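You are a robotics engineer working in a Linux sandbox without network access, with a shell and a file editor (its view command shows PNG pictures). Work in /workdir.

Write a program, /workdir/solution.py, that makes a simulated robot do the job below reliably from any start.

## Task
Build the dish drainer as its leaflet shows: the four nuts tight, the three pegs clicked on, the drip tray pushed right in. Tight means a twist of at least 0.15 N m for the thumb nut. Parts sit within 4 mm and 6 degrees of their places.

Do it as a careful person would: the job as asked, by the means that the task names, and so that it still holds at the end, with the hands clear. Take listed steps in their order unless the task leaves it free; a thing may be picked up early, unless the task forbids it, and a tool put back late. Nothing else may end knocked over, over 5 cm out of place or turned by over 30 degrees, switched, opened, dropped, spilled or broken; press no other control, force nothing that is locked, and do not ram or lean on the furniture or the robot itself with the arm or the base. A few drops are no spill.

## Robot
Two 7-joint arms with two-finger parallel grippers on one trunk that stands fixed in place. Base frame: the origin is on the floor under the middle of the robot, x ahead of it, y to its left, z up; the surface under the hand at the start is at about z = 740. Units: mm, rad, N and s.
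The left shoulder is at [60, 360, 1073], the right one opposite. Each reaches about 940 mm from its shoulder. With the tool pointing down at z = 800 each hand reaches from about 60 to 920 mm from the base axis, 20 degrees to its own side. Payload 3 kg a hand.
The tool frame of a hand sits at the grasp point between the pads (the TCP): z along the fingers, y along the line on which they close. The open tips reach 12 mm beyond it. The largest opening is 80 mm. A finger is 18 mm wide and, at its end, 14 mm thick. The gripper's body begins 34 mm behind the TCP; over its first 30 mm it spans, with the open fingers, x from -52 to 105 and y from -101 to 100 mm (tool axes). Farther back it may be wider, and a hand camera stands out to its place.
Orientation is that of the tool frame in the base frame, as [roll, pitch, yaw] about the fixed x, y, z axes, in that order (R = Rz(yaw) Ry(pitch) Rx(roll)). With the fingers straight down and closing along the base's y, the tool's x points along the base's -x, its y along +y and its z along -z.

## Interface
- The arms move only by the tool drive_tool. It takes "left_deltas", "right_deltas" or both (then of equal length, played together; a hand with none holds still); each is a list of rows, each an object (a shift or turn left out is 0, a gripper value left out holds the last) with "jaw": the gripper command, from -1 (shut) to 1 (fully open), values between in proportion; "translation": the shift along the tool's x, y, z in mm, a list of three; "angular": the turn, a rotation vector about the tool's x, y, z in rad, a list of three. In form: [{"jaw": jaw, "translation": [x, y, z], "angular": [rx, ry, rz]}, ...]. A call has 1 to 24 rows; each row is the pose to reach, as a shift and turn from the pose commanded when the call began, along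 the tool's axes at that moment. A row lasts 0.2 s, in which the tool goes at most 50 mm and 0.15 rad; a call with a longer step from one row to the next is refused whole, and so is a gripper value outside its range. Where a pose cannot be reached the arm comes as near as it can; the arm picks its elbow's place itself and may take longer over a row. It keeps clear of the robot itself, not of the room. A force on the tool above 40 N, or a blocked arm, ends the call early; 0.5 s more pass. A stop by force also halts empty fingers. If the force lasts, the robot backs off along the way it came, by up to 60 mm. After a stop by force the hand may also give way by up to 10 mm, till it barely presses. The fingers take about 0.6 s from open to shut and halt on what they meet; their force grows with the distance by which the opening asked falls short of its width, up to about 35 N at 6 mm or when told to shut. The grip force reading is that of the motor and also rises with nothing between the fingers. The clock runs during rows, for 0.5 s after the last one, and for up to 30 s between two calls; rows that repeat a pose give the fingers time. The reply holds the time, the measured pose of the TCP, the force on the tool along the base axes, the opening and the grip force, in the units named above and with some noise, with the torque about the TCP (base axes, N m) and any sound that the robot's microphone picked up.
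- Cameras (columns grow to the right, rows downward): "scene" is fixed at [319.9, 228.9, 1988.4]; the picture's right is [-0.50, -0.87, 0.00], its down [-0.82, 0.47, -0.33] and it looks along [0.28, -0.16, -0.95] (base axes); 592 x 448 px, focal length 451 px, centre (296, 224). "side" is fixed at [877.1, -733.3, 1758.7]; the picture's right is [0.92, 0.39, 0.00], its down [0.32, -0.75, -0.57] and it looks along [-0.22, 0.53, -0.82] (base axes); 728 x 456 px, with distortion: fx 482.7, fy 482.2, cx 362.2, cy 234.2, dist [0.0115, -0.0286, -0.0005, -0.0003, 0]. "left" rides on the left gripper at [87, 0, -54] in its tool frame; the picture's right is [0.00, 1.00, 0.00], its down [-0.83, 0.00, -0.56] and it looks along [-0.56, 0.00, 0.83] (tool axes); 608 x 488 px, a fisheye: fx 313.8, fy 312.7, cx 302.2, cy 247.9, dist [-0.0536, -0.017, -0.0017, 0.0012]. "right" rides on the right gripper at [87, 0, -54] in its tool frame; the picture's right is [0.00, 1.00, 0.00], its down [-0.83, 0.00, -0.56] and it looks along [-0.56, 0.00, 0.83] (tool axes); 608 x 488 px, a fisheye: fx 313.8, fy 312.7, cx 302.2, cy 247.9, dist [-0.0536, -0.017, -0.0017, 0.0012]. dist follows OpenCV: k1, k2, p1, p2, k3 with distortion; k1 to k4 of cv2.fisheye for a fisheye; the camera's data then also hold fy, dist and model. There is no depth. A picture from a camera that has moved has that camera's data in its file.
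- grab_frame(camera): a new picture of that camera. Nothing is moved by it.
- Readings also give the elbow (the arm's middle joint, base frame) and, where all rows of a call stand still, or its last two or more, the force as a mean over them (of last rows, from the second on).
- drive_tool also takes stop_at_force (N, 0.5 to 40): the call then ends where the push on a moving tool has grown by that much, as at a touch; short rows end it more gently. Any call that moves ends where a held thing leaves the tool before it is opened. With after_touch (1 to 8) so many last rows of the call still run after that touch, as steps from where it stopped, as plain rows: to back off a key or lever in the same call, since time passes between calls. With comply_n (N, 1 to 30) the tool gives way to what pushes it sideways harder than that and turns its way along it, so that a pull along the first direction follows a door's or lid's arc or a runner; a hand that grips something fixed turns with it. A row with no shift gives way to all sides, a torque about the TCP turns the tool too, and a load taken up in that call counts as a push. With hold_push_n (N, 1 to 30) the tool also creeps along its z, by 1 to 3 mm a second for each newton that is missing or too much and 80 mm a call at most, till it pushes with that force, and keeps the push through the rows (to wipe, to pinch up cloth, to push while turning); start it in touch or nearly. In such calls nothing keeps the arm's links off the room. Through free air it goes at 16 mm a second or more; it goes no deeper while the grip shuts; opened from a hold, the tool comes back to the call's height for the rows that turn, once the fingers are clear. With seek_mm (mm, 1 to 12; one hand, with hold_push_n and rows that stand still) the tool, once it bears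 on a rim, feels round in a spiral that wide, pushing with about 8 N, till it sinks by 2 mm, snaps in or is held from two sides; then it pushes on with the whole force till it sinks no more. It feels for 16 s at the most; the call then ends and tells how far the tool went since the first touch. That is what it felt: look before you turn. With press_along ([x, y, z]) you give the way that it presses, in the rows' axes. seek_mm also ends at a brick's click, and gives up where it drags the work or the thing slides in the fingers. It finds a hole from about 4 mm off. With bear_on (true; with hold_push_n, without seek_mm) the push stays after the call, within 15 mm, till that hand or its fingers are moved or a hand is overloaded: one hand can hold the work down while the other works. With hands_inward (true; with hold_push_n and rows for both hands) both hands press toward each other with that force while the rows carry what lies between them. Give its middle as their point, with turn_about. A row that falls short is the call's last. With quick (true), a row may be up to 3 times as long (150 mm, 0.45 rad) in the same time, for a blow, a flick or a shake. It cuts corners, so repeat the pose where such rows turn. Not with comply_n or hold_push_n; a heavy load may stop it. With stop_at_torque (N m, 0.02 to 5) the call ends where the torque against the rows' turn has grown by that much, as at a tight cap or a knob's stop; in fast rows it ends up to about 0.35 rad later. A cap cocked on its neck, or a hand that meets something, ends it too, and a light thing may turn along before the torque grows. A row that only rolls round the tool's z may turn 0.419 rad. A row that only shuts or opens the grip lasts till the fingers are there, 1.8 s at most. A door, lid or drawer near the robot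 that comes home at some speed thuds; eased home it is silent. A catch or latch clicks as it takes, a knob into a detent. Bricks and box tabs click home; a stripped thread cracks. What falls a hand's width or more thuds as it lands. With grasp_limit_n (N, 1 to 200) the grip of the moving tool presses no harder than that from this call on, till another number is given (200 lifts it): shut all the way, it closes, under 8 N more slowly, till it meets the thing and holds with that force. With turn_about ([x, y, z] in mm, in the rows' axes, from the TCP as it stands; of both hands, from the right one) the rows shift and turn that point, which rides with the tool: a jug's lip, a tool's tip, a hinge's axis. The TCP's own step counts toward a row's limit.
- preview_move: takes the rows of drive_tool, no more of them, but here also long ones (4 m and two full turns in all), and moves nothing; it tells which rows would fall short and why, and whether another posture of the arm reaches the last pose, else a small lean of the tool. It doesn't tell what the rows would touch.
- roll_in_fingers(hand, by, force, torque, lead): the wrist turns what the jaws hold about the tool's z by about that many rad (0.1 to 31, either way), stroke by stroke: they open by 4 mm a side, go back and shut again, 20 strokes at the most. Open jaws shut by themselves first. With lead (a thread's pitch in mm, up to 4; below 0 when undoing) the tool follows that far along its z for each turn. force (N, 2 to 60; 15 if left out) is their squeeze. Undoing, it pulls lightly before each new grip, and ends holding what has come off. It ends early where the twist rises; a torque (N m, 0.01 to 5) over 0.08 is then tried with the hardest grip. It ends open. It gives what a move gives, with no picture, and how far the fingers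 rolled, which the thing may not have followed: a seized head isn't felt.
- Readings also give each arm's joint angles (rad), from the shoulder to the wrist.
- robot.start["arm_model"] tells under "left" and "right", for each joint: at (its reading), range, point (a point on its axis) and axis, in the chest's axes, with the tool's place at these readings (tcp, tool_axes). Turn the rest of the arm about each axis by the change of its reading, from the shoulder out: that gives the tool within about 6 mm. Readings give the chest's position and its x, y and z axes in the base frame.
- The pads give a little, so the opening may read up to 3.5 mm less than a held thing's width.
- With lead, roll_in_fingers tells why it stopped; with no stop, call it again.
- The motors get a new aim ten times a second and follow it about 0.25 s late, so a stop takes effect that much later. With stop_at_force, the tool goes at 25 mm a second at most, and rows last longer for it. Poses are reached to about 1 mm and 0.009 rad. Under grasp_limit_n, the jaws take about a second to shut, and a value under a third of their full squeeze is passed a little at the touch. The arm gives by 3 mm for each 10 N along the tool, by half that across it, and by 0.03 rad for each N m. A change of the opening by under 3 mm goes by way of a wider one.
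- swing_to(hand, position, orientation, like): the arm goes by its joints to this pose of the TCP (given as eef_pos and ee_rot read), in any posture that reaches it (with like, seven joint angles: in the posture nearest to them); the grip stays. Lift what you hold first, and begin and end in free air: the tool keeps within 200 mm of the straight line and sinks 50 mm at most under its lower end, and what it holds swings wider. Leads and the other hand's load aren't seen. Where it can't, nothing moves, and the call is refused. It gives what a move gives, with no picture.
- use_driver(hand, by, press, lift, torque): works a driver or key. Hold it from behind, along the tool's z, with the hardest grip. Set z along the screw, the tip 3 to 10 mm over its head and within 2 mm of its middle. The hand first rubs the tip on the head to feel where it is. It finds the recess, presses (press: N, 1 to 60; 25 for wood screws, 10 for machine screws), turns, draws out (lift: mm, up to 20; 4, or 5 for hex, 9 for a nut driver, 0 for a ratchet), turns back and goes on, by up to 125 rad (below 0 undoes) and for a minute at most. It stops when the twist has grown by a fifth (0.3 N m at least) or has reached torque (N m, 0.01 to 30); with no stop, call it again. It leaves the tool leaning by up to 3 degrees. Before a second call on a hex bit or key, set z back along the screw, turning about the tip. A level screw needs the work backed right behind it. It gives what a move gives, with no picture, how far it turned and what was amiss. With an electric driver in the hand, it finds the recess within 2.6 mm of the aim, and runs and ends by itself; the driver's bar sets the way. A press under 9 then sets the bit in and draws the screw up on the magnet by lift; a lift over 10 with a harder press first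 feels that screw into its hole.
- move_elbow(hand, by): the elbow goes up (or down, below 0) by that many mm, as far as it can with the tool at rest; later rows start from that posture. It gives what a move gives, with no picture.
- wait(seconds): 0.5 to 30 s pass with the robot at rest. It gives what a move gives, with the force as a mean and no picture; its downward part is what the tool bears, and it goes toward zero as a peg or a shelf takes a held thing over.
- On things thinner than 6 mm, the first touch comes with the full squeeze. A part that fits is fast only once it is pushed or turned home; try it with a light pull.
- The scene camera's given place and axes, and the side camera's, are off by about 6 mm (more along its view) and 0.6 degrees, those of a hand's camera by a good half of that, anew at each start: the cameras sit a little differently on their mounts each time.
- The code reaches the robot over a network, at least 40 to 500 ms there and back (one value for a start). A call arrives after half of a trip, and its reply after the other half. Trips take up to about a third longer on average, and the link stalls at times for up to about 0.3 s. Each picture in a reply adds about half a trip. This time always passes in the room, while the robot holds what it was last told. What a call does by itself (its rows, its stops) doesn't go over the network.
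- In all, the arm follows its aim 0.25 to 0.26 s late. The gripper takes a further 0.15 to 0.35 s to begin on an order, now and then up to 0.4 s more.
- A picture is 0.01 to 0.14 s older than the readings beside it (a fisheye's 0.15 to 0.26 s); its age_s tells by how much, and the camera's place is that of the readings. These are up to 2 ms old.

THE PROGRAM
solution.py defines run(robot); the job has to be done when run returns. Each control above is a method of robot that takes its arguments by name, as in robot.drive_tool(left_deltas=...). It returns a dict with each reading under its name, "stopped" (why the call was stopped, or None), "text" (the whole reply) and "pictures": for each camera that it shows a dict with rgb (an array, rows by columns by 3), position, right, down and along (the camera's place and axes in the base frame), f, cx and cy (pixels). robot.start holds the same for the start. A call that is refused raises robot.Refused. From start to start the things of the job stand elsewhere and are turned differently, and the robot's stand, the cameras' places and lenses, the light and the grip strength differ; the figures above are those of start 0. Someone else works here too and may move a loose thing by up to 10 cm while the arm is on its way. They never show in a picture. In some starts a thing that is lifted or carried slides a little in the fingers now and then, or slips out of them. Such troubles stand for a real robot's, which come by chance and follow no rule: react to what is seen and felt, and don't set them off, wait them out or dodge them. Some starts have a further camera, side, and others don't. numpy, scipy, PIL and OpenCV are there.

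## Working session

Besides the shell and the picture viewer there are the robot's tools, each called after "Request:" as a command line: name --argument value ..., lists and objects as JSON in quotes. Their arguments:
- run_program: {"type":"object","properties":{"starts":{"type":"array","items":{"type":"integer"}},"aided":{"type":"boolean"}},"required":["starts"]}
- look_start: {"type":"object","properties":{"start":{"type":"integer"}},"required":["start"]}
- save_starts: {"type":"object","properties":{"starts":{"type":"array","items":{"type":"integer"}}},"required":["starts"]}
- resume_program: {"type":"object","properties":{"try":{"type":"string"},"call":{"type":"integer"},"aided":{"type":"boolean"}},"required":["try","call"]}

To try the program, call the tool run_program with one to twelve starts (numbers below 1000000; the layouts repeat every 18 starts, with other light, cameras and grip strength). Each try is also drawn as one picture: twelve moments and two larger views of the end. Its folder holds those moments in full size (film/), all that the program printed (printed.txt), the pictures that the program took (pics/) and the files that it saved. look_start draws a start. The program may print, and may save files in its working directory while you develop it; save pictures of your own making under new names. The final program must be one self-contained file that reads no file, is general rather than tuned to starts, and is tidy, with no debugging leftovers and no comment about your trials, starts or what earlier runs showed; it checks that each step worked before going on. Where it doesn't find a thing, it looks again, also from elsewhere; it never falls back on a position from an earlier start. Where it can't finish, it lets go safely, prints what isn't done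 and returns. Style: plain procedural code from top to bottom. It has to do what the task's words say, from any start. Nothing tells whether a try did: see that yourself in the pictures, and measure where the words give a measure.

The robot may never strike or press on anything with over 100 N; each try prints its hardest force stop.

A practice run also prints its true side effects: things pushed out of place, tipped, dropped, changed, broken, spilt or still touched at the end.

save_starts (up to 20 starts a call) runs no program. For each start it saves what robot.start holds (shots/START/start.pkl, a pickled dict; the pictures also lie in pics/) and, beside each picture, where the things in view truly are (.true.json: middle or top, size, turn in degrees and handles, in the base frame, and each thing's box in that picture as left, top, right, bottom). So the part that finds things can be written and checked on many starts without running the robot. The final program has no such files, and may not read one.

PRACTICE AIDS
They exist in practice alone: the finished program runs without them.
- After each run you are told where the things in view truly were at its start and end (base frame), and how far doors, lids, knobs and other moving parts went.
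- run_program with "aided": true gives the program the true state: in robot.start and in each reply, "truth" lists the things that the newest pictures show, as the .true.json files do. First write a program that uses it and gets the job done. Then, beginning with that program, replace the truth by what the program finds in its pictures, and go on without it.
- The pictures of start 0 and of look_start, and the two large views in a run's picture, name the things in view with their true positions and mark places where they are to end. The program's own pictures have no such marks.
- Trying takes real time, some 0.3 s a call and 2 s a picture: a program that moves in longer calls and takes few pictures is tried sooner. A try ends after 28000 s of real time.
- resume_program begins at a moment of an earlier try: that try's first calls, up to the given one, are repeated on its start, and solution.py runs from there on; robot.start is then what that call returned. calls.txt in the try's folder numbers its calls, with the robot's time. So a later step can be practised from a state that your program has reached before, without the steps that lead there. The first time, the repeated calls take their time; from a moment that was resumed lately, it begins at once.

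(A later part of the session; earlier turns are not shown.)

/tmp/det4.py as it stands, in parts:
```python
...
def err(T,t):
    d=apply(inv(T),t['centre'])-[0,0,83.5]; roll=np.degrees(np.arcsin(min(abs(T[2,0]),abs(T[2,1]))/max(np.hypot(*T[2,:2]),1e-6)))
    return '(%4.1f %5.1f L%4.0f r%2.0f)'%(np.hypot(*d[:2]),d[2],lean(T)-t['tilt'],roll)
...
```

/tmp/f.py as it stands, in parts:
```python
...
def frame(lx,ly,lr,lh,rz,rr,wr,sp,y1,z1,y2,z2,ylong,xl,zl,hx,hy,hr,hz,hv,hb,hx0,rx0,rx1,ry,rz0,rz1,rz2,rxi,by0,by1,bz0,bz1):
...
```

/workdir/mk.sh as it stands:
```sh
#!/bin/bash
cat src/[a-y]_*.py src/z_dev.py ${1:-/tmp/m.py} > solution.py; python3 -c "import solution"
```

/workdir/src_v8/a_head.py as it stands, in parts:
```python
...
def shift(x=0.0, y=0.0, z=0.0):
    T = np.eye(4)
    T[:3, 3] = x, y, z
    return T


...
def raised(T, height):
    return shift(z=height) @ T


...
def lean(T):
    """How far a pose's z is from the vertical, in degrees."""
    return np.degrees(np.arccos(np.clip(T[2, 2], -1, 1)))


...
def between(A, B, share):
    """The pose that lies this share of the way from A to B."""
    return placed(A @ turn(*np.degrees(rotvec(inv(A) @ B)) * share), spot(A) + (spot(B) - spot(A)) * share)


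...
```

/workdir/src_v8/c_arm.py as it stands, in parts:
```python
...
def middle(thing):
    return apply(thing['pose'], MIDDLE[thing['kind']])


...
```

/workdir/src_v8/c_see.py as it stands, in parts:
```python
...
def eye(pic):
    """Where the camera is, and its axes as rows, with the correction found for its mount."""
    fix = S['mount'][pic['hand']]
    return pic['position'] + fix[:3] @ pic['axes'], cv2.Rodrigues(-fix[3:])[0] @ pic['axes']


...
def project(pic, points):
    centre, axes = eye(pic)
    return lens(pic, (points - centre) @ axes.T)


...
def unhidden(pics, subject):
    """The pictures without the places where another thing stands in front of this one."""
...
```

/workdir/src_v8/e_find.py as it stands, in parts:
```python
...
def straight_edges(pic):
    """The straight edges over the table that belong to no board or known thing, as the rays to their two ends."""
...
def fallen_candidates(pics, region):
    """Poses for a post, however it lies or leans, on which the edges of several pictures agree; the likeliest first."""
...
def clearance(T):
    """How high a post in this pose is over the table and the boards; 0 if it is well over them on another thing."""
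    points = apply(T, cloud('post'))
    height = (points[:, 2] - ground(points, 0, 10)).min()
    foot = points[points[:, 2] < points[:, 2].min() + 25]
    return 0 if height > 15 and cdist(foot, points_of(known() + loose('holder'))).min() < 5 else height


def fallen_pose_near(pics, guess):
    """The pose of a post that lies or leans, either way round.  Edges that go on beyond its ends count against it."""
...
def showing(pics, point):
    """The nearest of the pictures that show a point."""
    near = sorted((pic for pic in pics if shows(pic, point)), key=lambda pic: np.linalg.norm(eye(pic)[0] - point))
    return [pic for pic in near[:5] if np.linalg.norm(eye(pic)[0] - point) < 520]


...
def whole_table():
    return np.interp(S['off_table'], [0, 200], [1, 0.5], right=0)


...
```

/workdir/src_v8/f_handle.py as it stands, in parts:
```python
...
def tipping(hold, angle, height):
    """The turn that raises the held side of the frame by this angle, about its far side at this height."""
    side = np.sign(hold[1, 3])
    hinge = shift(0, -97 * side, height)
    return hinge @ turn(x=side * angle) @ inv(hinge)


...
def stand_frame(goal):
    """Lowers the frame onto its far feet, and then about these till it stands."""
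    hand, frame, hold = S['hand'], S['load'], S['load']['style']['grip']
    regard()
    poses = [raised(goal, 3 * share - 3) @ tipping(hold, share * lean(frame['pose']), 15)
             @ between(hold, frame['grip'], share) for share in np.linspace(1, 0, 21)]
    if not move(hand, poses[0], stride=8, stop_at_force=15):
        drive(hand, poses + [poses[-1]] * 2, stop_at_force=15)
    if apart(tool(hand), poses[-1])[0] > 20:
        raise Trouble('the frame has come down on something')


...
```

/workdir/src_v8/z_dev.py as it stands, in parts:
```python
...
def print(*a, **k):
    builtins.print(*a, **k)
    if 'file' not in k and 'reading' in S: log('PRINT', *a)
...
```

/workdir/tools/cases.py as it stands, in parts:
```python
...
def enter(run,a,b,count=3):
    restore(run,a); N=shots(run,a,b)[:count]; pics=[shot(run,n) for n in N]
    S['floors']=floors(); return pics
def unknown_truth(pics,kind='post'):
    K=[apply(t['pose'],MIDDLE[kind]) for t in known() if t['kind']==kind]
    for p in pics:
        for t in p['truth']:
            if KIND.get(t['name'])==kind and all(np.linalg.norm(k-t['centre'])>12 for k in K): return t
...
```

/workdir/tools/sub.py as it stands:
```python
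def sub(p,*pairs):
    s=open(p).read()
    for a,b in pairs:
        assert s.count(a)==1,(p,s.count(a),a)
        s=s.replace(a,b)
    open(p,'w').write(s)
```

Request:
run_program --starts '[3000,3001,3002,3003,3004,3005]' --aided true

```text
start 3000: the program ran to its end; ended at 2114 s after 750 calls; force stops 0; side effects: none; picture: runs/037_start3000/film.png
truly, at the start (base frame, mm): drainer frame middle [502.0, -80.0, 776.0], turned -22.0 degrees; drainer drip tray middle [383.0, 348.0, 760.0], turned -92.0 degrees; square post middle [640.0, -340.0, 831.0], turned -90.0 degrees; square post middle [640.0, -430.0, 831.0], turned -90.0 degrees; square post middle [720.0, -341.0, 831.0], turned -90.0 degrees; square post middle [720.0, -431.0, 831.0], turned -90.0 degrees; upper basket middle [624.0, 340.0, 774.0], turned -92.0 degrees; drainer cutlery cup middle [522.0, -349.0, 798.0], turned 154.0 degrees; thumb nut middle [337.0, -292.0, 757.0], turned -147.0 degrees; thumb nut middle [322.0, -405.0, 757.0], turned -170.0 degrees; thumb nut middle [391.0, -451.0, 757.0], turned -177.0 degrees; thumb nut middle [448.0, -595.0, 749.0], turned -39.0 degrees; glass peg middle [424.0, -354.0, 779.0], turned -164.0 degrees; glass peg middle [445.0, -432.0, 779.0], turned 44.0 degrees; glass peg middle [507.0, -461.0, 779.0], turned -176.0 degrees; parts board middle [540.0, -410.0, 759.0], turned -90.0 degrees
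truly, at the end (base frame, mm): drainer frame middle [567.0, -70.0, 776.0], turned -90.0 degrees; drainer drip tray middle [552.0, -42.0, 752.0], turned -90.0 degrees; square post middle [640.0, -340.0, 831.0], turned -90.0 degrees; square post middle [589.0, -101.0, 784.0], turned 40.0 degrees; square post middle [720.0, -341.0, 831.0], turned -90.0 degrees; square post middle [720.0, -431.0, 831.0], turned -90.0 degrees; upper basket middle [624.0, 340.0, 774.0], turned -92.0 degrees; drainer cutlery cup middle [568.0, -214.0, 807.0], turned 90.0 degrees; thumb nut middle [337.0, -292.0, 757.0], turned -147.0 degrees; thumb nut middle [322.0, -405.0, 757.0], turned -170.0 degrees; thumb nut middle [391.0, -451.0, 757.0], turned -177.0 degrees; thumb nut middle [448.0, -595.0, 749.0], turned -39.0 degrees; glass peg middle [424.0, -354.0, 779.0], turned -164.0 degrees; glass peg middle [445.0, -432.0, 779.0], turned 44.0 degrees; glass peg middle [507.0, -461.0, 779.0], turned -176.0 degrees
Setback: the cup is no longer where it was seen.
Setback: a post is nowhere to be seen.
Setback: a post is nowhere to be seen.
Setback: a post is nowhere to be seen.
Setback: a post is nowhere to be seen.
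Setback: a post is nowhere to be seen.
Setback: a post is nowhere to be seen.
Giving up: the same step has gone wrong again and again.
Not done: 4 x post, 1 x basket, 4 x nut, 3 x peg.

start 3001: the program ran to its end; ended at 1405 s after 564 calls; force stops 0; side effects: none; picture: runs/037_start3001/film.png
truly, at the start (base frame, mm): drainer frame middle [616.0, 94.0, 776.0], turned 7.0 degrees; drainer drip tray middle [369.0, 443.0, 760.0], turned -91.0 degrees; square post middle [639.0, -195.0, 831.0], turned -90.0 degrees; square post middle [639.0, -285.0, 831.0], turned -90.0 degrees; square post middle [719.0, -195.0, 831.0], turned -90.0 degrees; square post middle [719.0, -285.0, 831.0], turned -90.0 degrees; upper basket middle [623.0, 538.0, 774.0], turned -78.0 degrees; drainer cutlery cup middle [715.0, -87.0, 790.0], turned 178.0 degrees; thumb nut middle [381.0, -193.0, 757.0], turned 147.0 degrees; thumb nut middle [330.0, -244.0, 757.0], turned -92.0 degrees; thumb nut middle [271.0, -261.0, 749.0], turned 114.0 degrees; thumb nut middle [326.0, -441.0, 749.0], turned 154.0 degrees; glass peg middle [468.0, -112.0, 771.0], turned 145.0 degrees; glass peg middle [412.0, -243.0, 779.0], turned -131.0 degrees; glass peg middle [419.0, -333.0, 779.0], turned -15.0 degrees; parts board middle [539.0, 465.0, 744.0], turned -90.0 degrees
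truly, at the end (base frame, mm): drainer frame middle [466.0, 28.0, 776.0], turned -90.0 degrees; drainer drip tray middle [451.0, 57.0, 752.0], turned -90.0 degrees; square post middle [382.0, -85.0, 853.0], turned 90.0 degrees; square post middle [380.0, 196.0, 853.0], turned 0.0 degrees; square post middle [719.0, -195.0, 831.0], turned -90.0 degrees; square post middle [719.0, -285.0, 831.0], turned -90.0 degrees; upper basket middle [623.0, 538.0, 774.0], turned -78.0 degrees; drainer cutlery cup middle [469.0, -118.0, 807.0], turned 91.0 degrees; thumb nut middle [381.0, -193.0, 757.0], turned 147.0 degrees; thumb nut middle [597.0, -353.0, 761.0], turned -134.0 degrees; thumb nut middle [271.0, -261.0, 749.0], turned 114.0 degrees; thumb nut middle [326.0, -441.0, 749.0], turned 154.0 degrees; glass peg middle [503.0, -336.0, 779.0], turned 160.0 degrees; glass peg middle [412.0, -243.0, 779.0], turned -131.0 degrees; glass peg middle [419.0, -333.0, 779.0], turned -15.0 degrees
Setback: the tray slipped out of the fingers.
Not done: 2 x post, 1 x basket, 4 x nut, 3 x peg.

start 3002: the program ran to its end; ended at 1239 s after 548 calls; force stops 0; side effects: none; picture: runs/037_start3002/film.png
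truly, at the start (base frame, mm): drainer frame middle [471.0, -109.0, 776.0], turned 3.0 degrees; drainer drip tray middle [365.0, 264.0, 760.0], turned -178.0 degrees; square post middle [639.0, -295.0, 831.0], turned -90.0 degrees; square post middle [639.0, -385.0, 831.0], turned -90.0 degrees; square post middle [719.0, -295.0, 831.0], turned -90.0 degrees; square post middle [719.0, -385.0, 831.0], turned -90.0 degrees; upper basket middle [636.0, 330.0, 774.0], turned -88.0 degrees; drainer cutlery cup middle [852.0, -295.0, 790.0], turned 139.0 degrees; thumb nut middle [335.0, -254.0, 757.0], turned -145.0 degrees; thumb nut middle [311.0, -321.0, 757.0], turned 53.0 degrees; thumb nut middle [318.0, -426.0, 757.0], turned -136.0 degrees; thumb nut middle [471.0, -551.0, 749.0], turned -65.0 degrees; glass peg middle [511.0, -270.0, 779.0], turned 60.0 degrees; glass peg middle [442.0, -314.0, 779.0], turned 29.0 degrees; glass peg middle [476.0, -403.0, 779.0], turned 56.0 degrees; parts board middle [539.0, -365.0, 759.0], turned -90.0 degrees
truly, at the end (base frame, mm): drainer frame middle [485.0, -70.0, 776.0], turned -91.0 degrees; drainer drip tray middle [470.0, -41.0, 752.0], turned -91.0 degrees; square post middle [401.0, 99.0, 853.0], turned -1.0 degrees; square post middle [399.0, -181.0, 853.0], turned 88.0 degrees; square post middle [719.0, -295.0, 831.0], turned -90.0 degrees; square post middle [719.0, -385.0, 831.0], turned -90.0 degrees; upper basket middle [636.0, 330.0, 774.0], turned -88.0 degrees; drainer cutlery cup middle [483.0, -215.0, 807.0], turned 90.0 degrees; thumb nut middle [335.0, -254.0, 757.0], turned -145.0 degrees; thumb nut middle [311.0, -321.0, 757.0], turned 53.0 degrees; thumb nut middle [635.0, -479.0, 761.0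], turned 31.0 degrees; thumb nut middle [471.0, -551.0, 749.0], turned -65.0 degrees; glass peg middle [558.0, -420.0, 779.0], turned 30.0 degrees; glass peg middle [442.0, -314.0, 779.0], turned 29.0 degrees; glass peg middle [476.0, -403.0, 779.0], turned 56.0 degrees
Not done: 2 x post, 1 x basket, 4 x nut, 3 x peg.

start 3003: the program ran to its end; ended at 1297 s after 480 calls; force stops 0; side effects: none; picture: runs/037_start3003/film.png
truly, at the start (base frame, mm): drainer frame middle [589.0, 89.0, 776.0], turned 163.0 degrees; drainer drip tray middle [484.0, 439.0, 760.0], turned -92.0 degrees; square post middle [739.0, -245.0, 831.0], turned -90.0 degrees; square post middle [739.0, -335.0, 831.0], turned -90.0 degrees; square post middle [819.0, -245.0, 831.0], turned -90.0 degrees; square post middle [819.0, -335.0, 831.0], turned -90.0 degrees; upper basket middle [724.0, 432.0, 774.0], turned -92.0 degrees; drainer cutlery cup middle [893.0, -305.0, 795.0], turned -88.0 degrees; thumb nut middle [449.0, -189.0, 757.0], turned 134.0 degrees; thumb nut middle [389.0, -297.0, 749.0], turned -64.0 degrees; thumb nut middle [424.0, -353.0, 757.0], turned 46.0 degrees; thumb nut middle [472.0, -411.0, 757.0], turned 116.0 degrees; glass peg middle [594.0, -238.0, 779.0], turned -5.0 degrees; glass peg middle [543.0, -265.0, 779.0], turned 167.0 degrees; glass peg middle [572.0, -369.0, 779.0], turned -94.0 degrees; parts board middle [639.0, -315.0, 759.0], turned -90.0 degrees
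truly, at the end (base frame, mm): drainer frame middle [488.0, 12.0, 776.0], turned -90.0 degrees; drainer drip tray middle [473.0, 41.0, 752.0], turned -90.0 degrees; square post middle [402.0, -99.0, 854.0], turned -90.0 degrees; square post middle [574.0, 180.0, 853.0], turned -90.0 degrees; square post middle [819.0, -245.0, 831.0], turned -90.0 degrees; square post middle [819.0, -335.0, 831.0], turned -90.0 degrees; upper basket middle [724.0, 432.0, 774.0], turned -92.0 degrees; drainer cutlery cup middle [488.0, -132.0, 807.0], turned 91.0 degrees; thumb nut middle [449.0, -189.0, 757.0], turned 134.0 degrees; thumb nut middle [389.0, -297.0, 749.0], turned -64.0 degrees; thumb nut middle [458.0, -268.0, 761.0], turned -46.0 degrees; thumb nut middle [472.0, -411.0, 757.0], turned 116.0 degrees; glass peg middle [594.0, -238.0, 779.0], turned -5.0 degrees; glass peg middle [543.0, -265.0, 779.0], turned 167.0 degrees; glass peg middle [572.0, -369.0, 779.0], turned -94.0 degrees
Not done: 2 x post, 1 x basket, 4 x nut, 3 x peg.

start 3004: the program ran to its end; ended at 1268 s after 524 calls; force stops 0; side effects: none; picture: runs/037_start3004/film.png
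truly, at the start (base frame, mm): drainer frame middle [665.0, -70.0, 776.0], turned -170.0 degrees; drainer drip tray middle [432.0, 234.0, 760.0], turned -103.0 degrees; square post middle [689.0, -345.0, 831.0], turned -90.0 degrees; square post middle [689.0, -435.0, 831.0], turned -90.0 degrees; square post middle [769.0, -345.0, 831.0], turned -90.0 degrees; square post middle [769.0, -435.0, 831.0], turned -90.0 degrees; upper basket middle [711.0, 330.0, 774.0], turned -89.0 degrees; drainer cutlery cup middle [423.0, -633.0, 790.0], turned 79.0 degrees; thumb nut middle [367.0, -231.0, 749.0], turned 150.0 degrees; thumb nut middle [405.0, -345.0, 757.0], turned -175.0 degrees; thumb nut middle [409.0, -445.0, 757.0], turned -90.0 degrees; thumb nut middle [340.0, -473.0, 749.0], turned 8.0 degrees; glass peg middle [426.0, -182.0, 771.0], turned -159.0 degrees; glass peg middle [515.0, -328.0, 779.0], turned -36.0 degrees; glass peg middle [474.0, -450.0, 779.0], turned 96.0 degrees; parts board middle [591.0, 328.0, 744.0], turned -89.0 degrees
truly, at the end (base frame, mm): drainer frame middle [518.0, -109.0, 776.0], turned -81.0 degrees; drainer drip tray middle [499.0, -84.0, 752.0], turned -81.0 degrees; square post middle [451.0, -233.0, 854.0], turned -81.0 degrees; square post middle [408.0, 45.0, 853.0], turned -81.0 degrees; square post middle [769.0, -345.0, 831.0], turned -90.0 degrees; square post middle [769.0, -435.0, 831.0], turned -90.0 degrees; upper basket middle [711.0, 330.0, 774.0], turned -89.0 degrees; drainer cutlery cup middle [539.0, -254.0, 807.0], turned 99.0 degrees; thumb nut middle [609.0, -471.0, 757.0], turned -45.0 degrees; thumb nut middle [405.0, -345.0, 757.0], turned -175.0 degrees; thumb nut middle [409.0, -445.0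, 757.0], turned -90.0 degrees; thumb nut middle [340.0, -473.0, 749.0], turned 8.0 degrees; glass peg middle [564.0, -396.0, 779.0], turned -116.0 degrees; glass peg middle [515.0, -328.0, 779.0], turned -36.0 degrees; glass peg middle [474.0, -450.0, 779.0], turned 96.0 degrees
Setback: the frame has come down on something.
Setback: the frame has come down on something.
Not done: 2 x post, 1 x basket, 4 x nut, 3 x peg.

start 3005: the program ran to its end; ended at 1212 s after 527 calls; force stops 0; side effects: none; picture: runs/037_start3005/film.png
truly, at the start (base frame, mm): drainer frame middle [629.0, -8.0, 776.0], turned 11.0 degrees; drainer drip tray middle [441.0, 365.0, 760.0], turned -90.0 degrees; square post middle [689.0, -245.0, 831.0], turned -90.0 degrees; square post middle [689.0, -335.0, 831.0], turned -90.0 degrees; square post middle [769.0, -245.0, 831.0], turned -90.0 degrees; square post middle [769.0, -335.0, 831.0], turned -90.0 degrees; upper basket middle [702.0, 404.0, 774.0], turned -93.0 degrees; drainer cutlery cup middle [935.0, -300.0, 790.0], turned 24.0 degrees; thumb nut middle [430.0, -248.0, 757.0], turned 168.0 degrees; thumb nut middle [323.0, -261.0, 749.0], turned -83.0 degrees; thumb nut middle [339.0, -333.0, 749.0], turned 32.0 degrees; thumb nut middle [397.0, -426.0, 757.0], turned -57.0 degrees; glass peg middle [483.0, -214.0, 779.0], turned -177.0 degrees; glass peg middle [455.0, -325.0, 779.0], turned -149.0 degrees; glass peg middle [525.0, -385.0, 779.0], turned -36.0 degrees; parts board middle [589.0, -315.0, 759.0], turned -90.0 degrees
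truly, at the end (base frame, mm): drainer frame middle [489.0, 29.0, 776.0], turned -80.0 degrees; drainer drip tray middle [470.0, 53.0, 752.0], turned -80.0 degrees; square post middle [424.0, -95.0, 853.0], turned 10.0 degrees; square post middle [377.0, 181.0, 853.0], turned -80.0 degrees; square post middle [769.0, -245.0, 831.0], turned -90.0 degrees; square post middle [769.0, -335.0, 831.0], turned -90.0 degrees; upper basket middle [702.0, 404.0, 774.0], turned -93.0 degrees; drainer cutlery cup middle [514.0, -112.0, 807.0], turned 101.0 degrees; thumb nut middle [572.0, -248.0, 761.0], turned -134.0 degrees; thumb nut middle [323.0, -261.0, 749.0], turned -83.0 degrees; thumb nut middle [339.0, -333.0, 749.0], turned 32.0 degrees; thumb nut middle [397.0, -426.0, 757.0], turned -57.0 degrees; glass peg middle [483.0, -214.0, 779.0], turned -177.0 degrees; glass peg middle [455.0, -325.0, 779.0], turned -149.0 degrees; glass peg middle [525.0, -385.0, 779.0], turned -36.0 degrees
Not done: 2 x post, 1 x basket, 4 x nut, 3 x peg.
```

```bash
cd /workdir; for s in 3001 3002 3003 3004 3005; do echo "--- $s"; grep -E "TEST|again|slid |raked|room|seat plans|Setback|  closed|located nut" runs/037_start$s/dev.log | cut -c8-135; done | head -120
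```

```text
--- 3001
#71    closed right peg cost 0.0 pitch 0 w 12.3 path 1
#96  closed right frame cost 0.2 pitch 12 w 4.0 path 0
#128  closed left tray cost 1.3 pitch 18 w 2.8 path 0
#129  PRINT Setback: the tray slipped out of the fingers.
#139  again tray [388.1 443.9 747.8] y-90.8 t[-0.7 -0.5] ERR [ 4.   1.  -0.4] y0 tilt 0
#148  closed left tray cost 1.3 pitch 18 w 2.7 path 0
#171  closed left tray cost 0.0 pitch 0 w 2.6 path 0
#209  closed right cup cost 1.0 pitch 19 w 56.5 path 0
#243  closed right post cost 1.1 pitch 0 w 11.7 path 0
#248  TEST DROP 2 5 [679.5  26.6 749.5] y-179.8 t[-32.7   0.1]
#268  again post [755.3  23.9 743.9] y-179.8 t[-59.5  -0. ] ERR [-0.6 -0.2  0.3] y0 tilt 60
#284  closed right post cost 3.5 pitch 70 w 11.5 path 2
#332  closed left post cost 8.5 pitch 90 w 11.1 path 1
#339  TEST DROP 0 25 [672.7 -49.7 772.9] y-89.9 t[ 0.1 89.7]
#357  again post [672.2 117.9 746.3] y-89.8 t[  0.2 -87.5] ERR [-0.5 -0.6  3.9] y0 tilt 90
#381  raked False [672.6 -47.3 746.3] y89.6 t[ 0.4 89.3]
#390    closed left frame cost 0.3 pitch 12 w 3.7 path 0
#400  slid True [466.4  56.3 740.3] y-89.7 t[0. 0.]
#415  again post [741.9   1.8 746.3] y91.3 t[-1.3 88.5] ERR [-0.   0.3  1.3] y0 tilt 90
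#434  closed left post cost 5.3 pitch 70 w 11.2 path 1
#475  located nut [ 330.3 -243.6  748.3] y0.0 t[0. 0.] 0.89 ERR [0.3 0.4 0.7] y2 tilt 0
#480  closed right nut cost 8.0 pitch 52 w 24.9 path 1
#494  located nut [ 555.3 -268.1  761.2] y-120.6 t[-30. -60.] 0.97 ERR [0.6 0.7 0.2] y-1 tilt 90
#500  closed right nut cost 8.6 pitch 112 w 24.9 path 22
#513  TEST nut flipped
#523  again nut [ 551.8 -222.9  767.4] y-129.6 t[1.6 0.7] ERR [0.1 0.2 1. ] y2 tilt 180
#527  located nut [ 552.2 -222.9  767.3] y32.6 t[-0.2  0.7] 0.96 ERR [0.2 0.2 0.9] y-0 tilt 180
#533    located nut [ 552.2 -222.8  767.2] y-53.0 t[0.3 0.5] 0.96 ERR [0.2 0.3 0.8] y4 tilt 180
#542    closed right nut cost 13.8 pitch 138 w 25.0 path 11
#553  room True
#559  located nut [ 603.8 -359.3  761.1] y137.1 t[-46.6  43.4] 1.00 ERR [-0.   0.2  0.2] y1 tilt 90
#559  seat plans [np.float64(4.376298374794882), np.float64(3.6894309611805522), np.float64(4.548173901495753), np.float64(3.911
--- 3002
#77    closed right peg cost 0.1 pitch 0 w 12.0 path 1
#104  closed right frame cost 0.3 pitch 12 w 4.3 path 0
#141  closed left tray cost 1.3 pitch 0 w 2.7 path 0
#173  closed right tray cost 0.2 pitch 0 w 2.5 path 0
#225  closed right cup cost 7.1 pitch 0 w 56.6 path 0
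#262  closed right post cost 1.3 pitch 0 w 12.0 path 0
#268  TEST DROP 2 5 [702.6 -71.2 752.8] y-90.5 t[-33.    0.4]
#280  again post [773.1 -72.4 744.2] y179.5 t[-58.9   0.1] ERR [-0.3  0.8  0.4] y-1 tilt 59
#295  closed right post cost 3.6 pitch 70 w 11.4 path 1
#324  ! drive_tool stopped in row 2 (right hand): it sank and bears again, or is held from two sides; the commanded pose is now 
#356  closed right post cost 14.3 pitch 90 w 11.4 path 0
#365  TEST DROP 0 25 [700.1  20.1 770.6] y89.9 t[ -0.3 -89.7]
#376  again post [701.3  17.9 747.2] y-92.6 t[ -2.6 -87.4] ERR [-0.5 -0.5  0.9] y19 tilt 90
#408    again post [703.8  16.9 746.6] y-93.4 t[ -3.4 -86.2] ERR [ 0.8 -1.5  2.9] y19 tilt 90
#425  raked False [705.2  20.  747.9] y-93.0 t[ -3.  -86.9]
#438    closed right frame cost 0.2 pitch 12 w 4.0 path 0
#447  slid True [485.3 -41.5 740.6] y-90.6 t[0. 0.]
#459  closed right post cost 3.9 pitch 70 w 11.1 path 1
#486  ! drive_tool stopped in row 2 (right hand): it sank and bears again, or is held from two sides; the commanded pose is now 
#510  located nut [ 318.6 -425.3  748.6] y0.0 t[0. 0.] 0.94 ERR [0.6 0.7 1. ] y1 tilt 0
#520  closed right nut cost 9.6 pitch 42 w 25.3 path 7
#545  located nut [ 630.3 -469.8  761.5] y175.2 t[ 30.8 -59.2] 0.95 ERR [0.1 1.1 0.7] y-6 tilt 90
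#545  TEST no nut staging 30
--- 3003
#56  closed right frame cost 0.1 pitch 12 w 3.5 path 0
#84  closed left tray cost 0.0 pitch 0 w 2.7 path 0
#107  closed left tray cost 0.0 pitch 0 w 2.7 path 0
#143  closed right cup cost 4.1 pitch 19 w 56.2 path 0
#176  closed right post cost 1.1 pitch 0 w 11.4 path 0
#181  TEST DROP 2 5 [702.7  11.6 749.7] y-179.8 t[-32.6  -0. ]
#194  again post [774.8  12.  743.8] y179.7 t[-58.4  -0.1] ERR [-0.3 -0.   0.6] y-0 tilt 59
#209  closed left post cost 3.7 pitch 70 w 11.1 path 0
#229  ! drive_tool stopped in row 2 (left hand): it sank and bears again, or is held from two sides; the commanded pose is now t
#263  closed right post cost 6.2 pitch 70 w 11.0 path 0
#268  TEST DROP 0 45 [697.6 106.1 794.4] y89.9 t[ -0.  -89.6]
#280  again post [697.4 111.  746. ] y-90.1 t[ -0.1 -89.5] ERR [-0.7  4.5  0.7] y29 tilt 90
#311  raked False [697.6 106.5 746. ] y-90.1 t[ -0.1 -89.8]
#324    closed right frame cost 0.2 pitch 12 w 3.6 path 0
#334  slid True [489.2  41.6 740. ] y-90.0 t[0. 0.]
#343  closed right post cost 3.2 pitch 70 w 11.0 path 1
#388  located nut [ 424.3 -352.6  748. ] y0.0 t[0. 0.] 1.00 ERR [0.3 0.4 0.4] y-1 tilt 0
#394  closed right nut cost 3.6 pitch 22 w 24.7 path 10
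#413  located nut [ 645.6 -409.4  760.9] y66.6 t[30. 60.] 0.97 ERR [0.3 0.8 0.1] y7 tilt 90
#418  closed right nut cost 11.4 pitch 122 w 25.0 path 22
#430  TEST nut flipped
#442  again nut [ 458.3 -279.   766.9] y62.8 t[ 0.3 -0.5] ERR [0.4 0.9 0.5] y-3 tilt 180
#447  located nut [ 458.5 -279.3  767. ] y-80.1 t[0.7 0.8] 1.00 ERR [0.6 0.9 0.6] y4 tilt 180
#452    located nut [ 458.3 -279.3  767.1] y-122.2 t[1.1 0.6] 1.00 ERR [0.5 0.7 0.7] y7 tilt 180
#461    closed right nut cost 7.1 pitch 133 w 24.9 path 6
#473  room True
#477  located nut [ 450.8 -273.8  760.8] y34.6 t[46.3 43.7] 0.97 ERR [-0.4  0.7 -0.2] y6 tilt 90
#477  seat plans [np.float64(5.681481576321944), np.float64(4.2970957139440555), np.float64(4.863401537736454), np.float64(4.562
--- 3004
#62    closed right peg cost 0.1 pitch 0 w 12.4 path 0
#75    located nut [ 366.6 -230.8  739.9] y0.0 t[0. 0.] 0.96 ERR [-0.4  0.2  0.3] y0 tilt 0
#83    closed right nut cost 1.8 pitch 0 w 24.7 path 1
#110  closed right frame cost 0.3 pitch 12 w 3.8 path 0
#118  PRINT Setback: the frame has come down on something.
#124  PRINT Setback: the frame has come down on something.
#140  closed right frame cost 0.3 pitch 12 w 4.2 path 0
#171  closed left tray cost 0.5 pitch 0 w 2.5 path 0
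#193  closed left tray cost 0.0 pitch 0 w 2.6 path 0
#240  closed right cup cost 7.0 pitch 0 w 3.0 path 0
#280  closed right post cost 1.1 pitch 0 w 11.5 path 0
#285  TEST DROP 2 5 [732.6 -76.6 749.4] y-171.4 t[-32.6  -4.9]
#295  again post [818.3 -63.5 743.3] y-171.4 t[-60.7  -8.1] ERR [-0.5  0.8 -0.5] y-0 tilt 62
#306  closed right post cost 3.2 pitch 55 w 11.3 path 1
#344  closed right post cost 3.6 pitch 55 w 11.4 path 0
#349  TEST DROP 0 70 [710.3  13.7 817.4] y98.9 t[  9. -81.]
#361  again post [709.9  18.1 745.9] y-81.2 t[  8.8 -81.2] ERR [-1.4  4.6  1.5] y-10 tilt 90
#405  raked True [ 738.4 -133.5  746.4] y99.0 t[-9. 81.]
#439  raked False [713.7  13.4 746.8] y-81.4 t[  8.6 -81.4]
#451    closed right frame cost 0.2 pitch 12 w 3.6 path 0
#460  slid True [513.2 -80.7 739.9] y-81.3 t[0. 0.]
#482  closed right post cost 3.6 pitch 70 w 11.3 path 1
#521  located nut [ 409.1 -444.3  747.9] y0.0 t[0. 0.] 0.98 ERR [0.1 0.7 0.3] y0 tilt 0
#521  TEST no nut staging 5
--- 3005
#60  closed right frame cost 0.3 pitch 12 w 3.9 path 0
#95  closed left tray cost 0.8 pitch 18 w 2.7 path 0
#117  closed left tray cost 0.4 pitch 0 w 2.5 path 0
#153  closed right cup cost 9.0 pitch 25 w 2.8 path 0
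#191  closed right post cost 3.3 pitch 40 w 11.4 path 1
#195  TEST DROP 3 5 [663.4 -85.  822.6] y138.8 t[-48.9  41.1]
#224  again post [660.3 -82.  787.2] y139.1 t[-49.1  40.9] ERR [-2.8  1.7  4. ] y0 tilt 90
#252    closed right post cost 6.2 pitch 70 w 11.7 path 5
```

```bash
cd /workdir; awk '/== place_frame/{f=1} f{print} /== fit_tray/{if(f) exit}' runs/037_start3004/dev.log | cut -c1-220 | tail -32; echo; grep -A8 "TEST DROP" runs/037_start3000/dev.log | cut -c1-160
```

```text
 122.3 #52  == place_frame
 122.3 #52  site [595.  -70.  739.9] y-81.0 t[0. 0.] ['peg', 'nut']
 122.3 #52  set aside peg
 139.5 #57    located peg [ 425.3 -181.   739.9] y0.0 t[0. 0.] 0.99 ERR [-0.7  1.  -0.1] y-6 tilt 0
 150.7 #62    closed right peg cost 0.1 pitch 0 w 12.4 path 0
 153.7 #64    regard [-0.   0.7  0. ] r[ 0.3 -0.1  0. ] 1.00 ERR [-0.4  0.2  0.1] y-6 tilt 0
 162.5 #67    lowered [0.4 0.4 0.1] y0.1 t[-0.2 -0.2] [-0.3  0.7  0.1] True
 166.2 #69  set aside nut
 176.8 #75    located nut [ 366.6 -230.8  739.9] y0.0 t[0. 0.] 0.96 ERR [-0.4  0.2  0.3] y0 tilt 0
 191.7 #83    closed right nut cost 1.8 pitch 0 w 24.7 path 1
 194.6 #85    regard [-0.1  0.5 -0.1] r[-0.1 -0.  -0. ] 1.00 ERR [ 0.   0.6 -0. ] y-0 tilt 0
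 213.7 #94    lowered [-0.3  0.9  0.1] y-0.1 t[0.1 0. ] [-0.3  0.3  1.2] True
 227.0 #100  located frame [692.6 -64.2 740. ] y-169.6 t[ 0.  -0.1] 0.96 ERR [-0.4  0.6  0. ] y0 tilt 0
 247.8 #110  closed right frame cost 0.3 pitch 12 w 3.8 path 0
 256.4 #112  regard [-0.1 -3.2 -4.7] r[-19.3   0.1   0.1] 0.96 ERR [-0.3 -0.   0. ] y0 tilt 55
 266.7 #116  regard [ 0.  -0.1 -0.1] r[ 0.3 -0.   0. ] 0.96 ERR [-0.   0.2  0.8] y-0 tilt 54
 276.0 #118  PRINT Setback: the frame has come down on something.
 276.0 #118  RECOVER
 285.0 #122    regard [-0.   0.2  0.3] r[ 1.9  0.1 -0. ] 0.97 ERR [-0.5  0.9  0.6] y-0 tilt 52
 294.8 #124  PRINT Setback: the frame has come down on something.
 294.8 #124  RECOVER
 298.8 #126    regard [0.  0.3 1.1] r[ 6.  -0.  -0.1] 0.97 ERR [-0.6  1.   0.6] y-0 tilt 46
 315.3 #130  site [595.  -70.  739.9] y-81.0 t[0. 0.] []
 324.9 #135  located frame [693.1 -64.5 739.8] y-169.8 t[-0.  -0.1] 0.96 ERR [ 0.1  0.4 -0.2] y0 tilt 0
 336.7 #140  closed right frame cost 0.3 pitch 12 w 4.2 path 0
 345.3 #142  regard [-0.  -0.5 -0.1] r[3.  0.3 0. ] 0.99 ERR [-0.4  0.9  0.5] y-1 tilt 32
 353.4 #145  regard [ 0.  -0.1  0.1] r[ 0.1 -0.  -0. ] 0.96 ERR [-0.2  0.  -0.1] y-0 tilt 32
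 377.1 #154  located frame [594.6 -68.4 740.1] y-81.1 t[0. 0.] 0.97 ERR [0.1 0.5 0.2] y-0 tilt 0
 377.1 #154  == fit_tray

 500.6 #246  TEST DROP 3 5 [ 642.4 -163.1  823.3] y130.4 t[-40.4  49.6]
 504.1 #248  == fit_part post
 504.1 #248  FIND AGAIN post
 719.0 #323  PRINT Setback: a post is nowhere to be seen.
 719.0 #323  RECOVER
 719.0 #323  FIND AGAIN post
 957.1 #402  PRINT Setback: a post is nowhere to be seen.
 957.1 #402  RECOVER
 976.2 #403  FIND AGAIN post
```

```bash
cd /workdir; grep -E "^ *[0-9.]+ #(109|11[0-9]|12[0-9]|14[0-7]) " runs/037_start3004/calls.log | sed 's/ q \[.*//; s/stopped in row \([0-9]*\).*(\?by [0-9.]* N/row \1/' | cut -c1-250; grep -h -A2 "closed .* frame" runs/03[57]*/dev.log | grep regard | cut -c8-100
```

```text
 246.0 #109 drive move<settle<close_on<take<place_frame drive_tool r 3 [-0.2 -0.4  0.2] {}  [669.7  14.5 792.2] F [-0.19  0.07 -0.1 ] M [0.01, -0.01, 0.02] w 27.9
 247.8 #110 drive grip<close_on<take<place_frame drive_tool r 3 [ 0. -0.  0.] {'grasp_limit_n': 200}  [669.3  15.2 792. ] F [-0.88  0.34 -0.08] M [0.65, 0.05, 0.06] w 3.8
 256.4 #111 drive move<take<place_frame<<module> drive_tool r 20 [  -0.   -60.9 -176.4] {'stop_at_force': 20}  [675.2 -10.2 972.9] F [  0.9  -4.3 -10. ] M [0.29, 0.01, -0.04] w 9.3
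 261.7 #113 drive travel<put_down<place_frame<<module> drive_tool r 15 [ 76.7  13.1 -76. ] {}  [ 600.6  -40.  1052.1] F [-0.7 -0.2 -8.8] M [0.21, 0.42, 0.02] w 9.3
 262.9 #114 travel put_down<place_frame<<module><_run_code wait r 0 [] {'seconds': 0.5}  [ 600.6  -39.9 1052.2] F [-0.06  0.05 -9.83] M [0.27, 0.41, -0.01] w 9.3
 266.7 #115 drive travel<put_down<place_frame<<module> drive_tool r 15 [74.1 -0.5 77.8] {}  [540.  -86.8 977.4] F [ 0.2  1.2 -9.2] M [-0.09, 0.39, -0.02] w 9.2
 272.3 #117 drive move<stand_frame<put_down<place_frame drive_tool r 15 [  0.1 -91.7  25.5] {'stop_at_force': 15}  [613.2 -75.  918.2] F [-0.6  0.6 -9.9] M [-0.09, 0.38, -0.01] w 9.2
 276.0 #118 drive stand_frame<put_down<place_frame<<module> drive_tool r 23 [  0.1  40.6 157.3] {'stop_at_force': 15} STOP stopped in row 9 (right hand): the force on the tool changed by as much as was asked; the  [564.8 -82.4 888.4] F [-2.7 -1.6 -4.
 279.1 #119 drive travel<put_down<recover drive_tool r 11 [ -10.6    5.5 -151.2] {}  [ 583.1  -68.6 1037.5] F [ -0.4  -0.6 -10.1] M [0.0, 0.57, -0.02] w 8.8
 282.0 #120 drive travel<put_down<recover drive_tool r 11 [-44.6 -51.2  -7.2] {}  [ 640.1  -30.3 1037.6] F [  0.8   0.2 -10.2] M [0.39, 0.35, 0.01] w 8.8
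 285.0 #121 drive travel<put_down<recover drive_tool r 11 [-36.  -20.6  59.9] {}  [674.4  -8.8 977.6] F [-0.3  1.2 -9.3] M [0.4, 0.07, 0.02] w 8.8
 290.4 #123 drive move<stand_frame<put_down<recover drive_tool r 15 [  0.1 -88.3  29.5] {'stop_at_force': 15}  [686.8 -77.3 915.9] F [-1.   0.  -8.8] M [0.37, 0.13, 0.01] w 8.8
 294.8 #124 drive stand_frame<put_down<recover drive_tool r 23 [  0.5  36.7 153.3] {'stop_at_force': 15} STOP stopped in row 12 (right hand): the force on the tool changed by as much as was asked; the [675.5 -16.  871.8] F [-0.6  0.8 -9.6] M [0.6, 0.
 298.8 #125 drive travel<put_down<recover drive_tool r 16 [  -0.6   18.9 -104.5] {}  [674.   -9.  978.3] F [ 0.1 -0.1 -9.3] M [0.49, 0.1, -0.02] w 7.4
 304.3 #127 drive move<stand_frame<put_down<recover drive_tool r 15 [  0.1 -76.6  44.9] {'stop_at_force': 15}  [683.5 -60.6 906.9] F [ 0.7  0.1 -8.8] M [0.47, 0.14, 0.0] w 7.3
 311.4 #128 drive stand_frame<put_down<recover drive_tool r 23 [  0.4  26.1 137.7] {'stop_at_force': 15}  [670.2  14.8 790.8] F [ 0.24  0.32 -7.95] M [0.71, 0.18, -0.03] w 4.3
 313.2 #129 drive grip<let_go<release<put_down<recover drive_tool r 3 [0. 0. 0.] {}  [670.2  14.9 790.9] F [-0.06  0.09 -1.59] M [-0.01, 0.0, -0.01] w 28.2
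 336.7 #140 drive grip<close_on<take<place_frame drive_tool r 3 [ 0. -0.  0.] {'grasp_limit_n': 200}  [669.7  14.9 792.4] F [-0.77  0.52 -0.35] M [0.77, 0.03, 0.02] w 4.2
 345.3 #141 drive move<take<place_frame<<module> drive_tool r 20 [   0.2  -60.9 -176.4] {'stop_at_force': 20}  [673.2  -7.6 976.5] F [-0.7  0.  -9.6] M [0.64, 0.14, 0.01] w 3.2
 349.8 #143 drive travel<put_down<place_frame<<module> drive_tool r 14 [ 78.3   1.2 -53.9] {}  [ 599.7  -41.8 1026.2] F [-1.1  0.6 -9.5] M [0.34, 0.54, 0.0] w 3.2
 353.4 #144 drive travel<put_down<place_frame<<module> drive_tool r 14 [71.7  9.  53.8] {}  [539.2 -87.2 977. ] F [-0.1  0.2 -9.5] M [-0.11, 0.59, 0.02] w 3.3
 359.2 #146 drive move<stand_frame<put_down<place_frame drive_tool r 16 [  0.5 -57.2  80.9] {'stop_at_force': 15}  [560.1 -84.7 880.6] F [ 0.1 -0.4 -8.4] M [-0.14, 0.62, 0.0] w 3.3
 364.7 #147 drive stand_frame<put_down<place_frame<<module> drive_tool r 23 [ -0.3   6.8 101.9] {'stop_at_force': 15}  [515.  -90.4 792.6] F [-0.79 -1.93 -0.18] M [-0.13, 0.63, -0.09] w 4.2
#92  regard [ 0.4 -1.3  1.4] r[-13.    0.1  -0. ] 0.93 ERR [0.6 0.5 0.2] y-0 tilt 48
#95  regard [0.  0.1 0.2] r[ 1.5  0.1 -0. ] 0.97 ERR [0.1 0.3 0.4] y0 tilt 46
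#124  regard [ 0.2 -1.1  0.3] r[2.2 0.3 0.1] 0.93 ERR [ 0.1 -1.1  0.9] y-0 tilt 33
#128  regard [ 0.1 -0.3  0.1] r[ 0.5 -0.1 -0.1] 0.96 ERR [ 0.6 -1.   0. ] y0 tilt 32
#102  regard [0.  1.4 1.8] r[12.2  0.2  0.1] 0.96 ERR [-0.3 -0.1  0.4] y-0 tilt 47
#106  regard [ 0.  -0.3  0.8] r[-1.8 -0.2 -0. ] 0.96 ERR [-1.2 -0.1  1.7] y0 tilt 45
#79  regard [ 0.7 -1.7  2.3] r[-12.9  -0.    0. ] 0.95 ERR [ 0.3 -0.7  0.2] y-0 tilt 48
#83  regard [0.  0.1 0. ] r[1.4 0.  0. ] 0.95 ERR [-0.8 -1.1  0.6] y0 tilt 47
#138  regard [-0.5 -2.2  1.7] r[-8.4 -0.1  0. ] 0.93 ERR [ 0.9 -0.8  0. ] y-0 tilt 43
#141  regard [-0.1  0.2  0.8] r[ 2.5 -0.9  0.2] 0.96 ERR [-0.6 -0.9  0.3] y1 tilt 41
#100  regard [ 0.8 -1.3 -0.2] r[3.8 0.2 0. ] 0.95 ERR [ 0.3 -0.1  1.1] y-0 tilt 31
#104  regard [ 0. -0. -0.] r[ 0. -0. -0.] 0.97 ERR [-0.5 -0.8  0.2] y-0 tilt 31
#78  regard [-1.7  1.8  0.5] r[-2.9  0.1  0.1] 0.84 ERR [ 0.7 -0.6  0.3] y0 tilt 32
#81  regard [-0.  -0.1  0.1] r[-0.2  0.  -0. ] 0.97 ERR [-0.3  0.2  1.3] y0 tilt 31
#98  regard [-0.5 -1.2  0.2] r[-1.   0.3 -0.1] 0.94 ERR [-0.3  0.5  0.3] y0 tilt 36
#101  regard [-0.   0.   0.2] r[1.9 0.  0. ] 0.96 ERR [ 0.3 -0.1  1. ] y-0 tilt 34
#106  regard [-1.1  2.1  0.3] r[7.7 0.1 0. ] 0.87 ERR [-0.1 -0.5  1.2] y-0 tilt 43
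#110  regard [ 0.1 -0.1  0.1] r[-1.5 -0.   0. ] 0.97 ERR [-1.   0.6  1.4] y-0 tilt 41
#58  regard [ 0.   1.6 -0.5] r[-3.9  0.2  0. ] 0.99 ERR [-0.1  0.1  0.5] y0 tilt 31
#61  regard [-0.  -0.   0.1] r[-0.   0.1 -0. ] 0.98 ERR [-0.6  0.   0.8] y0 tilt 31
#112  regard [-0.1 -3.2 -4.7] r[-19.3   0.1   0.1] 0.96 ERR [-0.3 -0.   0. ] y0 tilt 55
#116  regard [ 0.  -0.1 -0.1] r[ 0.3 -0.   0. ] 0.96 ERR [-0.   0.2  0.8] y-0 tilt 54
#142  regard [-0.  -0.5 -0.1] r[3.  0.3 0. ] 0.99 ERR [-0.4  0.9  0.5] y-1 tilt 32
#145  regard [ 0.  -0.1  0.1] r[ 0.1 -0.  -0. ] 0.96 ERR [-0.2  0.  -0.1] y-0 tilt 32
#62  regard [ 1.2 -0.5  0.1] r[ 2.9  0.4 -0. ] 0.94 ERR [ 0.3 -0.5 -0.1] y-0 tilt 32
#65  regard [ 0.  -0.   0.1] r[ 0.4 -0.   0. ] 0.96 ERR [-0.6  0.  -0.5] y-1 tilt 32
```

```bash
cd /workdir; cat > /tmp/fl.py <<'E'
from det4 import *
c=('037_start3000',248,323)
pics=enter(*c,9); t=unknown_truth(pics); print(t['centre'],t['yaw'],t['tilt'])
for n in (3,5,7,9):
    P=pics[:n]; print(n)
    for T in islice(fallen_candidates(P,whole_table()),5):
        th={'kind':'post','pose':T}; near=unhidden(showing(P,middle(th)),th)
        if len(near)<2 or lean(T)<20: print('  skip',len(near),err(T,t)); continue
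        T2,s=fallen_pose_near(near,T); print('  ',err(T,t),len(near),'%.2f'%s,err(T2,t),'cl %.1f'%clearance(T2))
ims=[]
for p in pics[:6]:
    im=p['rgb'].copy(); e=straight_edges(p)
    for a,b in project(p,eye(p)[0]+e*100).astype(int): cv2.line(im,tuple(a),tuple(b),(255,0,0),1)
    u,v=project(p,np.array(t['centre'],float)).astype(int); ims.append(cv2.resize(np.pad(im,((110,110),(110,110),(0,0)))[v:v+220,u:u+220],None,fx=2,fy=2))
from PIL import Image
Image.fromarray(np.vstack([np.hstack(ims[:3]),np.hstack(ims[3:6])])).save('/workdir/view/fl.png')
E
cd /tmp; python3 fl.py
```

```text
[589.0, -101.0, 784.0] 40.0 90
3
  skip 0 (158.1 -451.4 L  -1 r 0)
  skip 0 (155.6 -399.4 L  -2 r 0)
   (103.4 261.0 L  -1 r 0) 2 0.50 (137.0 283.7 L   3 r 0) cl 0.0
  skip 0 (160.9 273.0 L  -0 r 0)
  skip 1 (226.1 -83.5 L -63 r 0)
5
  skip 1 (162.3 -399.1 L  -1 r 0)
   (167.5 -266.6 L  -0 r 0) 2 0.60 (176.1 -254.9 L  -1 r 0) cl 0.0
   (244.0 -112.2 L -59 r 0) 3 0.57 (246.0 138.3 L  58 r31) cl 1.1
   (219.7 -120.0 L -61 r 0) 3 0.53 (241.8 118.6 L  61 r30) cl 0.0
   (350.4 -97.8 L -62 r 0) 2 0.60 (380.7 119.7 L  63 r 6) cl -0.0
7
   (166.4 255.5 L  -1 r 0) 4 0.58 (168.3 -270.4 L   2 r 0) cl 0.0
   (152.4 -263.7 L  -0 r 0) 4 0.49 (154.7 -273.7 L  -2 r 0) cl 0.0
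   (156.7 265.7 L  -1 r 0) 5 0.56 (180.0 -257.7 L  -1 r 0) cl 0.0
   (244.3 -116.8 L -60 r 0) 5 0.58 (249.5 -135.6 L -59 r33) cl 0.2
   (354.4 -99.1 L -62 r 0) 4 0.51 (354.9 -131.8 L -63 r31) cl 0.9
9
   (171.4 -268.9 L  -2 r 0) 5 0.46 (182.3 -267.6 L  -2 r 0) cl 0.0
   (150.7 -271.3 L  -0 r 0) 5 0.40 (173.4 -265.5 L   0 r 0) cl 5.1
   (242.8 -119.1 L -60 r 0) 5 0.58 (248.1 -131.9 L -60 r31) cl 0.2
   (156.7 265.7 L  -1 r 0) 5 0.52 (170.2 -268.9 L   2 r 0) cl 0.0
   (351.4 -106.9 L -60 r 0) 5 0.57 (345.0 -154.3 L -57 r31) cl 0.2Traceback (most recent call last):
  File "/tmp/fl.py", line 14, in <module>
    u,v=project(p,np.array(t['centre'],float)).astype(int); ims.append(cv2.resize(np.pad(im,((110,110),(110,110),(0,0)))[v:v+220,u:u+220],None,fx=2,fy=2))
                                                                       ~~~~~~~~~~^^^^^^^^^^^^^^^^^^^^^^^^^^^^^^^^^^^^^^^^^^^^^^^^^^^^^^^^^^^^^^^^^^^^^^^^
cv2.error: OpenCV(4.12.0) /io/opencv/modules/imgproc/src/resize.cpp:4208: error: (-215:Assertion failed) !ssize.empty() in function 'resize'
```

View /workdir/view/fl.png

```text
The path /workdir/view/fl.png does not exist. Please provide a valid path.
```

```bash
cd /workdir; python3 - <<'E'
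import sys; sys.path.insert(0,'tools')
from sub import sub
sub('src/f_handle.py',
('''    """Lowers the frame onto its far feet, and then about these till it stands."""
''','''    """Lowers the frame onto its far feet, and then about these till it stands.  They are drawn along a little,
    because they would jam if they were pushed."""
'''),
('''    poses = [raised(goal, 3 * share - 3) @ tipping(hold, share * lean(frame['pose']), 15)
             @ between(hold, frame['grip'], share) for share in np.linspace(1, 0, 21)]
''','''    poses = [goal @ shift(0, -share * hold[1, 3] / 10, 3 * share - 3) @ tipping(hold, share * lean(frame['pose']), 0)
             @ between(hold, frame['grip'], share) for share in np.linspace(1, 0, 21)]
'''))
E
./mk.sh /tmp/m0.py; cat > /tmp/fl2.py <<'E'
from det4 import *
c=('037_start3000',248,323)
pics=enter(*c,3); t=unknown_truth(pics); ims=[]; im2=[]
for p in pics:
    im=p['rgb'].copy(); e=straight_edges(p)
    for a,b in project(p,eye(p)[0]+e*100).astype(int): cv2.line(im,tuple(a),tuple(b),(255,0,0),1)
    u,v=project(p,np.array(t['centre'],float)).astype(int)
    for L_,I in ((ims,im),(im2,p['rgb'])): L_.append(cv2.resize(np.pad(I,((110,110),(110,110),(0,0)))[v:v+220,u:u+220],None,fx=2,fy=2))
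from PIL import Image
Image.fromarray(np.vstack([np.hstack(ims),np.hstack(im2)])).save('/workdir/view/fl.png')
E
cd /tmp; python3 fl2.py
```

```text
(no output)
```

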